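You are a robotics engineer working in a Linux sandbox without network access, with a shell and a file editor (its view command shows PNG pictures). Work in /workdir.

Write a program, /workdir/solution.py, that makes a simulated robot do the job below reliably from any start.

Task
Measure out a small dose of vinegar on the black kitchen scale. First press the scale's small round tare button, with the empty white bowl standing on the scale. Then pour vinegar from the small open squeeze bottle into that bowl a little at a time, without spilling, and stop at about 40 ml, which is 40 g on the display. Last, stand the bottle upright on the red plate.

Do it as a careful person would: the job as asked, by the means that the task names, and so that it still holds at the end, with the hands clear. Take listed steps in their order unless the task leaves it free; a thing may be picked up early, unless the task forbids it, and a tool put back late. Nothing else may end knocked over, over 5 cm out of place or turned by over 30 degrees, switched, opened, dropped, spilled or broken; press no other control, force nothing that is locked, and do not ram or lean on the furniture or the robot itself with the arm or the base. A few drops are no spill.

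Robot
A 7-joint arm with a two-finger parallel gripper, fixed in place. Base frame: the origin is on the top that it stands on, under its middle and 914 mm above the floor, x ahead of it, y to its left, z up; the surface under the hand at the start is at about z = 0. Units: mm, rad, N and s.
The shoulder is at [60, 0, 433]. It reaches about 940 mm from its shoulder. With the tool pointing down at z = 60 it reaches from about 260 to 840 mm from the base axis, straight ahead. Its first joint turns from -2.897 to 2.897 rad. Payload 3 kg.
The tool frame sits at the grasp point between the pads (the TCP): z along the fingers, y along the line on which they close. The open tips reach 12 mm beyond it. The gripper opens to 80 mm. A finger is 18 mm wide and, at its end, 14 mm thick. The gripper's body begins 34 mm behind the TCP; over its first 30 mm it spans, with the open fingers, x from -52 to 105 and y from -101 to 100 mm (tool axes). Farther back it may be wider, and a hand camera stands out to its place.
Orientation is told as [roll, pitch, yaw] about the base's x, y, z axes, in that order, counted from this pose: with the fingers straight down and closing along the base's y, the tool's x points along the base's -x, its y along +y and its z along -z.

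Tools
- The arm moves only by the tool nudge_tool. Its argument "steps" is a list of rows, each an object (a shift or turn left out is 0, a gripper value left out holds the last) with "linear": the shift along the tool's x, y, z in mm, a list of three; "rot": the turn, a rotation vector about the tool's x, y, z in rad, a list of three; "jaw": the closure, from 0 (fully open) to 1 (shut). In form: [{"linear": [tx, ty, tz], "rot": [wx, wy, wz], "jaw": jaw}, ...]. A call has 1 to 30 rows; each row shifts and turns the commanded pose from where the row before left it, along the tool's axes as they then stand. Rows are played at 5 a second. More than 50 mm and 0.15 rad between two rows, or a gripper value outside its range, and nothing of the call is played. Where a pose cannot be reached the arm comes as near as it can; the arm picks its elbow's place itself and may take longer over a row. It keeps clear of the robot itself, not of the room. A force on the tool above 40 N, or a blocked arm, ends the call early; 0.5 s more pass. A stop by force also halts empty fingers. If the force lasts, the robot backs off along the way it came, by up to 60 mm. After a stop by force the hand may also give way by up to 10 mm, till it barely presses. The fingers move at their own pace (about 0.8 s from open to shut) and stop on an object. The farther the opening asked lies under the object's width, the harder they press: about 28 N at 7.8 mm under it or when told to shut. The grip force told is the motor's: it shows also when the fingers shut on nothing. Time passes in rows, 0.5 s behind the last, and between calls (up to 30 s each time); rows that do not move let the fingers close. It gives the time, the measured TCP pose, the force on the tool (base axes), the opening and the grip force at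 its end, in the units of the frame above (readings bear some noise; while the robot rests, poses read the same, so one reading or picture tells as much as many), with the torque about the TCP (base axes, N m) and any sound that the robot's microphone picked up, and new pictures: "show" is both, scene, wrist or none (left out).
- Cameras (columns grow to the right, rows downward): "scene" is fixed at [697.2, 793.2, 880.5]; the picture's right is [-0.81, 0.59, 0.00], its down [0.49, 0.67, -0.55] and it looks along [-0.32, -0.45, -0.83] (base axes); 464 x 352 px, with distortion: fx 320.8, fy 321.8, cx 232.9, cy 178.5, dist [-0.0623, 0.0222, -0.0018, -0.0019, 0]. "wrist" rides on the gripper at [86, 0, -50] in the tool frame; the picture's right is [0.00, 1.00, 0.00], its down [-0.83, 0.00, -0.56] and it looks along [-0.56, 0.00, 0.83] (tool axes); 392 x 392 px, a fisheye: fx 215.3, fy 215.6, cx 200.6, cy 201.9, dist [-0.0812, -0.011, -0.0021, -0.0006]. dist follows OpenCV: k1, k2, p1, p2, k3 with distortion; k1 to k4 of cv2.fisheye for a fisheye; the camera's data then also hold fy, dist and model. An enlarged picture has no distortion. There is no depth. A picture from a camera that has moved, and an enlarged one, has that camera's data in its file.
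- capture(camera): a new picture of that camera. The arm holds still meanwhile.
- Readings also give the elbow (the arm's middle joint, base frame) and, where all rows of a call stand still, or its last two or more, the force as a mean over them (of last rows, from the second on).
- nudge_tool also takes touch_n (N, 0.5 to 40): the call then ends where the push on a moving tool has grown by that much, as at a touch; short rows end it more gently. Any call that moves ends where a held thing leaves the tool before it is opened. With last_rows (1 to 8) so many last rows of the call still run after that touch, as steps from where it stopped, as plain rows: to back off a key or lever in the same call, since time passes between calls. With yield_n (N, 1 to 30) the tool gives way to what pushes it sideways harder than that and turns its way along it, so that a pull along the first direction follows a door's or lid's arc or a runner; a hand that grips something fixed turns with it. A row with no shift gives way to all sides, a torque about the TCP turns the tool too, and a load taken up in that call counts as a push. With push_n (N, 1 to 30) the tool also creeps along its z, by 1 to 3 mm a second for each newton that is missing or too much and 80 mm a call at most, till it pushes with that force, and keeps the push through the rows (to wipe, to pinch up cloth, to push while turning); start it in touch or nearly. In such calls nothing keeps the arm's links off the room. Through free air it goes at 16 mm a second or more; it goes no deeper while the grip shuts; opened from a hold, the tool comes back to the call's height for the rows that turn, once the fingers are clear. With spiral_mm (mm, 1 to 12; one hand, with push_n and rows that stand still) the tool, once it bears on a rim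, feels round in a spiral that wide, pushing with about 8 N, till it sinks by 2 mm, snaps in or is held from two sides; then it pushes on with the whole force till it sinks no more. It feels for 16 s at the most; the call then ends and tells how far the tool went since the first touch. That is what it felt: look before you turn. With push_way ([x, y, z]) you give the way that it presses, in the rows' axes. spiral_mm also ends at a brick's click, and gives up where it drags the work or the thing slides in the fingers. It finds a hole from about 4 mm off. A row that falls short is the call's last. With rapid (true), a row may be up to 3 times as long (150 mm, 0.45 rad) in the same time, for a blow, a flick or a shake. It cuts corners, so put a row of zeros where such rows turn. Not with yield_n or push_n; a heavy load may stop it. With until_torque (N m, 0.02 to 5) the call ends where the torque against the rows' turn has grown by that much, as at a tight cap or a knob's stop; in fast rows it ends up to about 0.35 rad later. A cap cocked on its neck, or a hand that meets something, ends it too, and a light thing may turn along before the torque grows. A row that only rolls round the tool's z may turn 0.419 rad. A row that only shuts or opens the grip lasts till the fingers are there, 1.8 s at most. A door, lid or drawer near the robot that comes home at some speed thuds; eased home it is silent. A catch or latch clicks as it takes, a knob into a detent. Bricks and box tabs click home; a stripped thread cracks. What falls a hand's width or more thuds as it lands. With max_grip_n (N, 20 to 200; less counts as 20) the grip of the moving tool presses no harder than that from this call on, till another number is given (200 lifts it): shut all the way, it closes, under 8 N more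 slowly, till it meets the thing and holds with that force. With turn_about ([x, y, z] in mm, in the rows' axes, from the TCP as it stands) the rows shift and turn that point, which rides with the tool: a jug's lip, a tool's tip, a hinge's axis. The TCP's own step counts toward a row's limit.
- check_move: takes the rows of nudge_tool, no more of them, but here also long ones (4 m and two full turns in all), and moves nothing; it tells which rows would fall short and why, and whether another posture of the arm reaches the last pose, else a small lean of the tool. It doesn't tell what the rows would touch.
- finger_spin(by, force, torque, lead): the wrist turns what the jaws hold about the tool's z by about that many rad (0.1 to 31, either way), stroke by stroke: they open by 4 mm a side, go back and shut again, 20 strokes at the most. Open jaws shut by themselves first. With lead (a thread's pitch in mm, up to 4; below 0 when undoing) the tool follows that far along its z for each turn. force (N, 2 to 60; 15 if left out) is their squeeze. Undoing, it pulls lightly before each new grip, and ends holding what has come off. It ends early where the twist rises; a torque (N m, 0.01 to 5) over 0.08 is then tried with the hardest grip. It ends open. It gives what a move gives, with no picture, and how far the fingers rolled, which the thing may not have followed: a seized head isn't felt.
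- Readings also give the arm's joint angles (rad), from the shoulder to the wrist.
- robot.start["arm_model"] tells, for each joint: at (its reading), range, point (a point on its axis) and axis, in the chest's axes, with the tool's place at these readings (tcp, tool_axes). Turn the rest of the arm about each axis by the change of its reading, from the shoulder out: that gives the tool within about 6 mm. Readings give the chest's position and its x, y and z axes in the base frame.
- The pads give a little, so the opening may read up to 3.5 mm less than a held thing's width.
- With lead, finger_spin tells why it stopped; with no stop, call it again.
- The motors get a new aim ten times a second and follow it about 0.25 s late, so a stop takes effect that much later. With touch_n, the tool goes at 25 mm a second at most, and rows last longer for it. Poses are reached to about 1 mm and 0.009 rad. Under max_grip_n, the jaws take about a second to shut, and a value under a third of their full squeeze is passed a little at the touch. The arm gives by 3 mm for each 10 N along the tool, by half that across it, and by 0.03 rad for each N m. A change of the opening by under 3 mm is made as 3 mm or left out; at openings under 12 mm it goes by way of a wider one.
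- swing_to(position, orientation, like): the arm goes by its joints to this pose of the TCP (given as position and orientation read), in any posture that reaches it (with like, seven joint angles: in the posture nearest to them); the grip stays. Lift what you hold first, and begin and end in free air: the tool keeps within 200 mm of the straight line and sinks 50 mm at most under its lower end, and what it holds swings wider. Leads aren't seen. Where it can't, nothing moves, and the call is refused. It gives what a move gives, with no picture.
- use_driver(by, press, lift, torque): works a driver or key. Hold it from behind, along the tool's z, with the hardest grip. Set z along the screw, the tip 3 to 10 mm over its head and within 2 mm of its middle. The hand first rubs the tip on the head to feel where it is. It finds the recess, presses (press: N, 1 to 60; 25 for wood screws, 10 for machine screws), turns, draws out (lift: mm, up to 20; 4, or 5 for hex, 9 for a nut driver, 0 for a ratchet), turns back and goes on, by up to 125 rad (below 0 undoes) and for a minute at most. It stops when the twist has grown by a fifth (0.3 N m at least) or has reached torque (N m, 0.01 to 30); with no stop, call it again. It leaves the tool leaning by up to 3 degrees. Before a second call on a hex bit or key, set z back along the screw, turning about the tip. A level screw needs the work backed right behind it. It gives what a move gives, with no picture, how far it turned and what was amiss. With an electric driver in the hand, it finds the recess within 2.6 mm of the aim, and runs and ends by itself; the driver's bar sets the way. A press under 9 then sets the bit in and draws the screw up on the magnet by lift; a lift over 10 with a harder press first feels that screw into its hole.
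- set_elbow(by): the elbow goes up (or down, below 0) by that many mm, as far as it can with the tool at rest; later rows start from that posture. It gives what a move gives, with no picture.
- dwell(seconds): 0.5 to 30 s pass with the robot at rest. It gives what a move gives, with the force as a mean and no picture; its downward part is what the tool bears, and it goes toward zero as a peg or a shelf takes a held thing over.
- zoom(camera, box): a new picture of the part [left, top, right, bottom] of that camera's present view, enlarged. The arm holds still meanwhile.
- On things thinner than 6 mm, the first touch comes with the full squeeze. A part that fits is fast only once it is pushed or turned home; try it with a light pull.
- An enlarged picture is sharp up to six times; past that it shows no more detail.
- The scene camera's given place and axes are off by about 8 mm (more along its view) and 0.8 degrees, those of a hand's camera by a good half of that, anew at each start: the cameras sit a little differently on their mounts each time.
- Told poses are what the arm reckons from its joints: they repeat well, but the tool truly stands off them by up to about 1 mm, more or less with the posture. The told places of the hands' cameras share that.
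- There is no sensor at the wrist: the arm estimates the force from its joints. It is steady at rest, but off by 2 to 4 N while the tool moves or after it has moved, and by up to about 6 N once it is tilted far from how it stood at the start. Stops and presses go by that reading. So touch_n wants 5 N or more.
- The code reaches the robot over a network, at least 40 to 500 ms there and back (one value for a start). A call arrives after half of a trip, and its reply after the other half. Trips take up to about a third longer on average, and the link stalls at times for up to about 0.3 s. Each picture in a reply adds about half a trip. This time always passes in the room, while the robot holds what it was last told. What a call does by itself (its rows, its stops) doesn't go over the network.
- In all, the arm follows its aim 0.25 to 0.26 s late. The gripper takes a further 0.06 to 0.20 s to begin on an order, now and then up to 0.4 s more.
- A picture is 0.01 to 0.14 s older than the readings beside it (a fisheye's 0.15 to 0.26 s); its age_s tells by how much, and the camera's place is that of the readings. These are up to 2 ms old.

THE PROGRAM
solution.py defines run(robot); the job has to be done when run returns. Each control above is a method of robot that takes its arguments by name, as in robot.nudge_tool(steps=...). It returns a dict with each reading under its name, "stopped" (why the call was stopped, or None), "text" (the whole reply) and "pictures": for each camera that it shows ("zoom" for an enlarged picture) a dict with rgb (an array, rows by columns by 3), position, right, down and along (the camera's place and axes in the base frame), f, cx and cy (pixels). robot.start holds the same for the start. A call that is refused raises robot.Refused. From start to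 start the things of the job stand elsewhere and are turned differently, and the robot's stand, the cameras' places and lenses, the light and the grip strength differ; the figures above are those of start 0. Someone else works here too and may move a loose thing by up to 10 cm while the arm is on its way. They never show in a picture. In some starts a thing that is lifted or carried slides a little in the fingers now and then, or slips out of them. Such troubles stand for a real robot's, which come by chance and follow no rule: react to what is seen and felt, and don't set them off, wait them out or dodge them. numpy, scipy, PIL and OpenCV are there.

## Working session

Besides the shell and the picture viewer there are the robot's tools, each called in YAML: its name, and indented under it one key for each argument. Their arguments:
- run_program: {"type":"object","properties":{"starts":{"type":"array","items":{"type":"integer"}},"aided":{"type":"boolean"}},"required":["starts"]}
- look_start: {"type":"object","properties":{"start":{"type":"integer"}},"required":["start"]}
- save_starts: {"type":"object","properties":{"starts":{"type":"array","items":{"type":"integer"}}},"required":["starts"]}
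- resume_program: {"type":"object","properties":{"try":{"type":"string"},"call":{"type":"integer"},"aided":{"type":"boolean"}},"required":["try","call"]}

Start 0 reads:
clock: 0.0
position: [294.6, 433.8, 320.3]
orientation: [0.0, 0.0, -0.002]
contact_force: [0.0, 0.0, 0.0]
moment: [0.0, 0.0, 0.0]
finger_gap: 80.1
finger_force: 0.0
joint angles: [1.068, -0.003, 0.007, 2.388, 0.0, 0.757, 1.075]
elbow: [99.0, 70.9, 749.0]
chest position: [-0.1, -0.1, 433.0]
chest axes: [[1.0, -0.0002, 0.0], [0.0002, 1.0, 0.0], [0.0, 0.0, 1.0]]
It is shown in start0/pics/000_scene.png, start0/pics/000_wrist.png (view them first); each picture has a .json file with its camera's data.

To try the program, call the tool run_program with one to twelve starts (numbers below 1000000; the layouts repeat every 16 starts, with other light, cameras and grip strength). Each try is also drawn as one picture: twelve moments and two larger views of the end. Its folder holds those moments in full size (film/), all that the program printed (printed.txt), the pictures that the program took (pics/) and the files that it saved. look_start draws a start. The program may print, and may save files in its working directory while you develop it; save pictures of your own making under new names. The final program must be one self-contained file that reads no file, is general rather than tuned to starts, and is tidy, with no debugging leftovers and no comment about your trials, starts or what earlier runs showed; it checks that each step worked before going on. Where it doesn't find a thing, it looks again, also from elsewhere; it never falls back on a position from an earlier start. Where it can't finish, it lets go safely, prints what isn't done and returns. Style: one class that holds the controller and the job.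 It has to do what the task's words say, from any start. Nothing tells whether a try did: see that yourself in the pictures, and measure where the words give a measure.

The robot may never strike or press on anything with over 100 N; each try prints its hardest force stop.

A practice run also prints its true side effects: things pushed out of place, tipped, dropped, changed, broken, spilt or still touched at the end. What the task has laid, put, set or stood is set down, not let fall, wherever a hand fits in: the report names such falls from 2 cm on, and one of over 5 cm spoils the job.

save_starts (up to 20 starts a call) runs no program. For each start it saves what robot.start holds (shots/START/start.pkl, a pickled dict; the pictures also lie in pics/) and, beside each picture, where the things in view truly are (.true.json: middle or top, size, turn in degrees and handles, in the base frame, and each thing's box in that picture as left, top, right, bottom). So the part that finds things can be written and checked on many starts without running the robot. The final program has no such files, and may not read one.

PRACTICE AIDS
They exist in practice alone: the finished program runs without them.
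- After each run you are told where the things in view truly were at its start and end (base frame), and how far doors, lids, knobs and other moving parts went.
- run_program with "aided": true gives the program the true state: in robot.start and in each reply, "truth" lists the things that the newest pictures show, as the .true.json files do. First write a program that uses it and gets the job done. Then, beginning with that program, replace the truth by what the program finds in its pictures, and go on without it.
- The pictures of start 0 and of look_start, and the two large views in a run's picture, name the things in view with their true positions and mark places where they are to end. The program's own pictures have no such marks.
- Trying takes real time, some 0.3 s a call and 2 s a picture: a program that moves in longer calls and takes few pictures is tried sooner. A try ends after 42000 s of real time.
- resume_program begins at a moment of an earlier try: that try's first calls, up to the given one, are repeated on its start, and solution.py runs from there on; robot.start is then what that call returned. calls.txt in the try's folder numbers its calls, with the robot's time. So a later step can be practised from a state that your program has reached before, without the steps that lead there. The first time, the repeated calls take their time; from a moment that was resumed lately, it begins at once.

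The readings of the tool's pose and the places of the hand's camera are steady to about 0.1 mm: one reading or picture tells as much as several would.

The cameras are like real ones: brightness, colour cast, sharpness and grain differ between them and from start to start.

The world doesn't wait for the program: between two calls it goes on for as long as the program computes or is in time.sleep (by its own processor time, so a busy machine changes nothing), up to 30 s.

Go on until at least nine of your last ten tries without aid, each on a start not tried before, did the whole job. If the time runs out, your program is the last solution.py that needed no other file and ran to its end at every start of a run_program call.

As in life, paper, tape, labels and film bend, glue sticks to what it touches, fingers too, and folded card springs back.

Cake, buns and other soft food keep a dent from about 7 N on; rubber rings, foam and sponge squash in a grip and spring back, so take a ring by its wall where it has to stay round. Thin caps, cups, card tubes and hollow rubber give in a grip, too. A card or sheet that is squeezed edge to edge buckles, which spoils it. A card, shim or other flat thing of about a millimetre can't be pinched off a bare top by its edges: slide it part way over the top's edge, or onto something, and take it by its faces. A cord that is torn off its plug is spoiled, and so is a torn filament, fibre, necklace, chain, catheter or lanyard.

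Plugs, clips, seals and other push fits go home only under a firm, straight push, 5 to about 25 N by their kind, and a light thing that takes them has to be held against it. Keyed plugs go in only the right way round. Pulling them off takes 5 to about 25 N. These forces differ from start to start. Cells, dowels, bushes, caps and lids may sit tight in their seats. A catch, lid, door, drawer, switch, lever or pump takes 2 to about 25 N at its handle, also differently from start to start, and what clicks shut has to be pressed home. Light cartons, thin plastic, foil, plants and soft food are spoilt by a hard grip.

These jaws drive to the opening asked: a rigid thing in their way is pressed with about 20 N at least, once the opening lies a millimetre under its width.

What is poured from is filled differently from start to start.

```bash
cd /workdir && ls -laR . | head -50 && cat start0/pics/*.json; nproc; python3 -c "import cv2, numpy, scipy; print(cv2.__version__, numpy.__version__, scipy.__version__)"; pip list 2>/dev/null
```

```text
.:
total 16
drwxr-xr-x  4 agent agent 4096 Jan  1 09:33 .
drwxr-xr-x 22 root  root  4096 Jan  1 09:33 ..
drwxr-xr-x  2 agent agent 4096 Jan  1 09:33 pics
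drwxr-xr-x  3 agent agent 4096 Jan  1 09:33 start0

./pics:
total 8
drwxr-xr-x 2 agent agent 4096 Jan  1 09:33 .
drwxr-xr-x 4 agent agent 4096 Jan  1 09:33 ..

./start0:
total 12
drwxr-xr-x 3 agent agent 4096 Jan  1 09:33 .
drwxr-xr-x 4 agent agent 4096 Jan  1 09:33 ..
drwxr-xr-x 2 agent agent 4096 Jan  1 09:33 pics

./start0/pics:
total 440
drwxr-xr-x 2 agent agent   4096 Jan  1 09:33 .
drwxr-xr-x 3 agent agent   4096 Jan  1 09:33 ..
-rw-r--r-- 1 agent agent    273 Jan  1  1970 000_scene.json
-rw-r--r-- 1 agent agent 222085 Jan  1  1970 000_scene.png
-rw-r--r-- 1 agent agent    271 Jan  1  1970 000_wrist.json
-rw-r--r-- 1 agent agent 205848 Jan  1  1970 000_wrist.png
{"position": [697.2, 793.2, 880.5], "right": [-0.8102, 0.5861, 0.0], "down": [0.488, 0.6745, -0.554], "along": [-0.3247, -0.4489, -0.8325], "f": 320.8, "cx": 232.9, "cy": 178.5, "fy": 321.8, "dist": [-0.0623, 0.0222, -0.0018, -0.0019, 0], "model": "radial", "age_s": 0.023}{"position": [209.4, 433.7, 370.9], "right": [0.0008, 1.0, -0.0013], "down": [0.8271, 0.0001, 0.5621], "along": [0.5621, -0.0015, -0.8271], "f": 215.3, "cx": 200.6, "cy": 201.9, "fy": 215.6, "dist": [-0.0812, -0.011, -0.0021, -0.0006], "model": "fisheye", "age_s": 0.183}2
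4.12.0 2.3.5 1.16.1
```

View /workdir/start0/pics/000_scene.png

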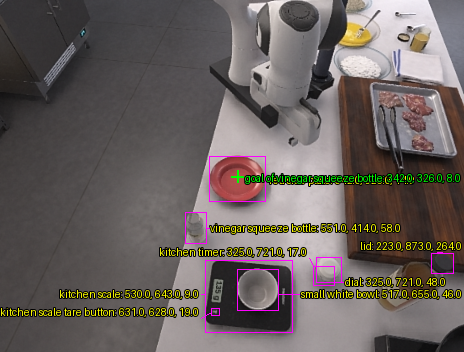

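View /workdir/start0/pics/000_wrist.png

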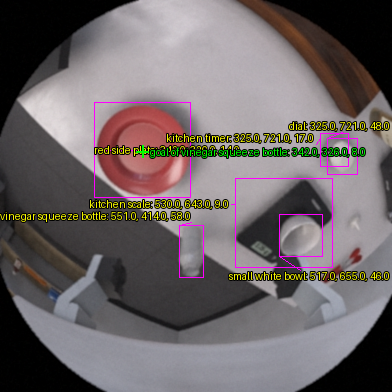

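save_starts:
  starts: [0,1,2,3,4,5,6,7,8,9,10,11,12,13,14,15]

```text
shots/0: start.pkl, pics/000_scene.true.json, pics/000_wrist.true.json
shots/1: start.pkl, pics/000_scene.true.json, pics/000_wrist.true.json
shots/2: start.pkl, pics/000_scene.true.json, pics/000_wrist.true.json
shots/3: start.pkl, pics/000_scene.true.json, pics/000_wrist.true.json
shots/4: start.pkl, pics/000_scene.true.json, pics/000_wrist.true.json
shots/5: start.pkl, pics/000_scene.true.json, pics/000_wrist.true.json
shots/6: start.pkl, pics/000_scene.true.json, pics/000_wrist.true.json
shots/7: start.pkl, pics/000_scene.true.json, pics/000_wrist.true.json
shots/8: start.pkl, pics/000_scene.true.json, pics/000_wrist.true.json
shots/9: start.pkl, pics/000_scene.true.json, pics/000_wrist.true.json
shots/10: start.pkl, pics/000_scene.true.json, pics/000_wrist.true.json
shots/11: start.pkl, pics/000_scene.true.json, pics/000_wrist.true.json
shots/12: start.pkl, pics/000_scene.true.json, pics/000_wrist.true.json
shots/13: start.pkl, pics/000_scene.true.json, pics/000_wrist.true.json
shots/14: start.pkl, pics/000_scene.true.json, pics/000_wrist.true.json
shots/15: start.pkl, pics/000_scene.true.json, pics/000_wrist.true.json
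```

```bash
cd /workdir && ls -R shots/0 && cat shots/0/pics/*.true.json && python3 -c "
import pickle
d=pickle.load(open('shots/0/start.pkl','rb'))
for k,v in d.items():
    if k=='pictures':
        for c,p in v.items():
            print(c,{a:(b.shape if a=='rgb' else b) for a,b in p.items()})
    else: print(k,':',v)
"
```

```text
shots/0:
pics
start.pkl

shots/0/pics:
000_scene.json
000_scene.png
000_scene.true.json
000_wrist.json
000_wrist.png
000_wrist.true.json
{"time_s": 0.0, "things": [{"name": "kitchen scale tare button", "centre": [631.0, 628.0, 19.0], "handles": [[631.0, 628.0, 21.0]], "moves": "slides", "axis": [0.0, 0.0, -1.0], "now": -0.0, "shut_open": [0.0, 2.0], "box": [211, 308, 219, 315]}, {"name": "vinegar squeeze bottle", "centre": [551.0, 414.0, 58.0], "size": [50.0, 50.0, 116.0], "yaw": 133.0, "tilt": 0, "foot_top_z": [0.0, 117.0], "box": [185, 212, 206, 243]}, {"name": "small white bowl", "centre": [517.0, 655.0, 46.0], "size": [102.0, 99.0, 57.0], "yaw": 45.0, "tilt": 0, "foot_top_z": [18.0, 75.0], "box": [237, 269, 278, 310]}, {"name": "red side plate", "centre": [342.0, 326.0, 14.0], "size": [180.0, 180.0, 29.0], "yaw": -175.0, "tilt": 0, "foot_top_z": [0.0, 29.0], "box": [209, 156, 265, 201]}, {"name": "dial", "centre": [325.0, 721.0, 48.0], "moves": "turns", "axis": [0.0, 0.0, -1.0], "pivot": [325.0, 721.0, 39.0], "now": 0.0, "shut_open": [0.0, 355.0], "box": [316, 257, 341, 282]}, {"name": "kitchen timer", "centre": [325.0, 721.0, 17.0], "size": [62.0, 62.0, 34.0], "yaw": 35.0, "tilt": 0, "foot_top_z": [0.0, 35.0], "box": [313, 266, 334, 285]}, {"name": "kitchen scale", "centre": [530.0, 643.0, 9.0], "size": [170.0, 220.0, 18.0], "yaw": 49.0, "tilt": 0, "foot_top_z": [0.0, 18.0], "box": [205, 260, 292, 332]}, {"name": "lid", "centre": [223.0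, 873.0, 264.0], "size": [36.0, 36.0, 16.0], "yaw": 45.0, "tilt": 0, "foot_top_z": [256.0, 272.0], "box": [431, 253, 453, 273]}]}{"time_s": 0.0, "things": [{"name": "kitchen scale tare button", "centre": [631.0, 628.0, 19.0], "handles": [[631.0, 628.0, 21.0]], "moves": "slides", "axis": [0.0, 0.0, -1.0], "now": -0.0, "shut_open": [0.0, 2.0]}, {"name": "vinegar squeeze bottle", "centre": [551.0, 414.0, 58.0], "size": [50.0, 50.0, 116.0], "yaw": 133.0, "tilt": 0, "foot_top_z": [0.0, 117.0], "box": [179, 225, 203, 277]}, {"name": "small white bowl", "centre": [517.0, 655.0, 46.0], "size": [102.0, 99.0, 57.0], "yaw": 45.0, "tilt": 0, "foot_top_z": [18.0, 75.0], "box": [279, 214, 322, 256]}, {"name": "red side plate", "centre": [342.0, 326.0, 14.0], "size": [180.0, 180.0, 29.0], "yaw": -175.0, "tilt": 0, "foot_top_z": [0.0, 29.0], "box": [94, 102, 190, 197]}, {"name": "dial", "centre": [325.0, 721.0, 48.0], "moves": "turns", "axis": [0.0, 0.0, -1.0], "pivot": [325.0, 721.0, 39.0], "now": 0.0, "shut_open": [0.0, 355.0], "box": [327, 138, 357, 174]}, {"name": "kitchen timer", "centre": [325.0, 721.0, 17.0], "size": [62.0, 62.0, 34.0], "yaw": 35.0, "tilt": 0, "foot_top_z": [0.0, 35.0], "box": [320, 133, 348, 166]}, {"name": "kitchen scale", "centre": [530.0, 643.0, 9.0], "size": [170.0, 220.0, 18.0], "yaw": 49.0, "tilt": 0, "foot_top_z": [0.0, 18.0], "box": [235, 178, 332, 267]}, {"name": "lid", "centre": [223.0, 873.0, 264.0], "size": [36.0, 36.0, 16.0], "yaw": 45.0, "tilt": 0, "foot_top_z": [256.0, 272.0]}]}stopped : None
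text : clock: 0.0
position: [294.6, 433.8, 320.3]
orientation: [0.0, 0.0, -0.002]
contact_force: [0.0, 0.0, 0.0]
moment: [0.0, 0.0, 0.0]
finger_gap: 80.1
finger_force: 0.0
joint angles: [1.068, -0.003, 0.007, 2.388, 0.0, 0.757, 1.075]
elbow: [99.0, 70.9, 749.0]
chest position: [-0.1, -0.1, 433.0]
chest axes: [[1.0, -0.0002, 0.0], [0.0002, 1.0, 0.0], [0.0, 0.0, 1.0]]
clock : 0.0
position : [294.6, 433.8, 320.3]
orientation : [0.0, 0.0, -0.002]
contact_force : [0.0, 0.0, 0.0]
moment : [0.0, 0.0, 0.0]
finger_gap : 80.1
finger_force : 0.0
joint angles : [1.068, -0.003, 0.007, 2.388, 0.0, 0.757, 1.075]
elbow : [99.0, 70.9, 749.0]
chest position : [-0.1, -0.1, 433.0]
chest axes : [[1.0, -0.0002, 0.0], [0.0002, 1.0, 0.0], [0.0, 0.0, 1.0]]
scene {'position': array([697.2, 793.2, 880.5]), 'right': array([-0.8102,  0.5861,  0.    ]), 'down': array([ 0.488 ,  0.6745, -0.554 ]), 'along': array([-0.3247, -0.4489, -0.8325]), 'f': 320.8, 'cx': 232.9, 'cy': 178.5, 'fy': 321.8, 'dist': array([-0.0623,  0.0222, -0.0018, -0.0019,  0.    ]), 'model': 'radial', 'age_s': 0.023, 'rgb': (352, 464, 3)}
wrist {'position': array([209.4, 433.7, 370.9]), 'right': array([ 8.0e-04,  1.0e+00, -1.3e-03]), 'down': array([8.271e-01, 1.000e-04, 5.621e-01]), 'along': array([ 0.5621, -0.0015, -0.8271]), 'f': 215.3, 'cx': 200.6, 'cy': 201.9, 'fy': 215.6, 'dist': array([-0.0812, -0.011 , -0.0021, -0.0006]), 'model': 'fisheye', 'age_s': 0.183, 'rgb': (392, 392, 3)}
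arm_model : {'at': [1.06797, -0.00384, 0.00733, 2.38744, 0.00017, 0.758, 1.07582], 'range': [[-2.86234, 2.86234], [-1.72788, 1.72788], [-2.86234, 2.86234], [0.10472, 3.03687], [-2.86234, 2.86234], [-0.57596, 3.12414], [-3.64774, 2.07694]], 'point': [[60.0, 0.0, 0.0], [60.0, 0.0, 0.0], [59.4, -1.1, 316.0], [98.6, 71.5, 316.4], [252.7, 356.4, 94.3], [252.7, 356.4, 94.3], [294.5, 433.9, -12.7]], 'axis': [[0.0, 0.0, 1.0], [-0.8762, 0.482, 0.0], [-0.0019, -0.0034, 1.0], [-0.8797, 0.4755, 0.0], [0.327, 0.6048, -0.7261], [-0.8796, 0.4757, 0.0001], [-0.0001, 0.0002, -1.0]], 'slides': [False, False, False, False, False, False, False], 'tcp': [294.5, 433.9, -112.7], 'tool_axes': [[-1.0, 0.0008, 0.0001], [0.0008, 1.0, 0.0002], [-0.0001, 0.0002, -1.0]]}
```

```bash
cd /workdir && mkdir -p view && python3 -c "
import pickle,cv2,numpy as np
for cam in ['scene','wrist']:
  for g in range(4):
    ims=[]
    for i in range(4*g,4*g+4):
        d=pickle.load(open(f'shots/{i}/start.pkl','rb'))
        im=cv2.resize(d['pictures'][cam]['rgb'][:,:,::-1],None,fx=2,fy=2,interpolation=cv2.INTER_CUBIC)
        cv2.putText(im,str(i),(10,40),0,1.2,(0,255,255),2)
        ims.append(im)
    print([x.shape for x in ims])
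    cv2.imwrite(f'view/{cam}{g}.png',np.vstack([np.hstack(ims[:2]),np.hstack(ims[2:])]))
"
```

```text
[(704, 928, 3), (704, 928, 3), (704, 928, 3), (704, 928, 3)]
[(704, 928, 3), (704, 928, 3), (704, 928, 3), (704, 928, 3)]
[(704, 928, 3), (704, 928, 3), (704, 928, 3), (704, 928, 3)]
[(704, 928, 3), (704, 928, 3), (704, 928, 3), (704, 928, 3)]
[(784, 784, 3), (784, 784, 3), (784, 784, 3), (784, 784, 3)]
[(784, 784, 3), (784, 784, 3), (784, 784, 3), (784, 784, 3)]
[(784, 784, 3), (784, 784, 3), (784, 784, 3), (784, 784, 3)]
[(784, 784, 3), (784, 784, 3), (784, 784, 3), (784, 784, 3)]
```

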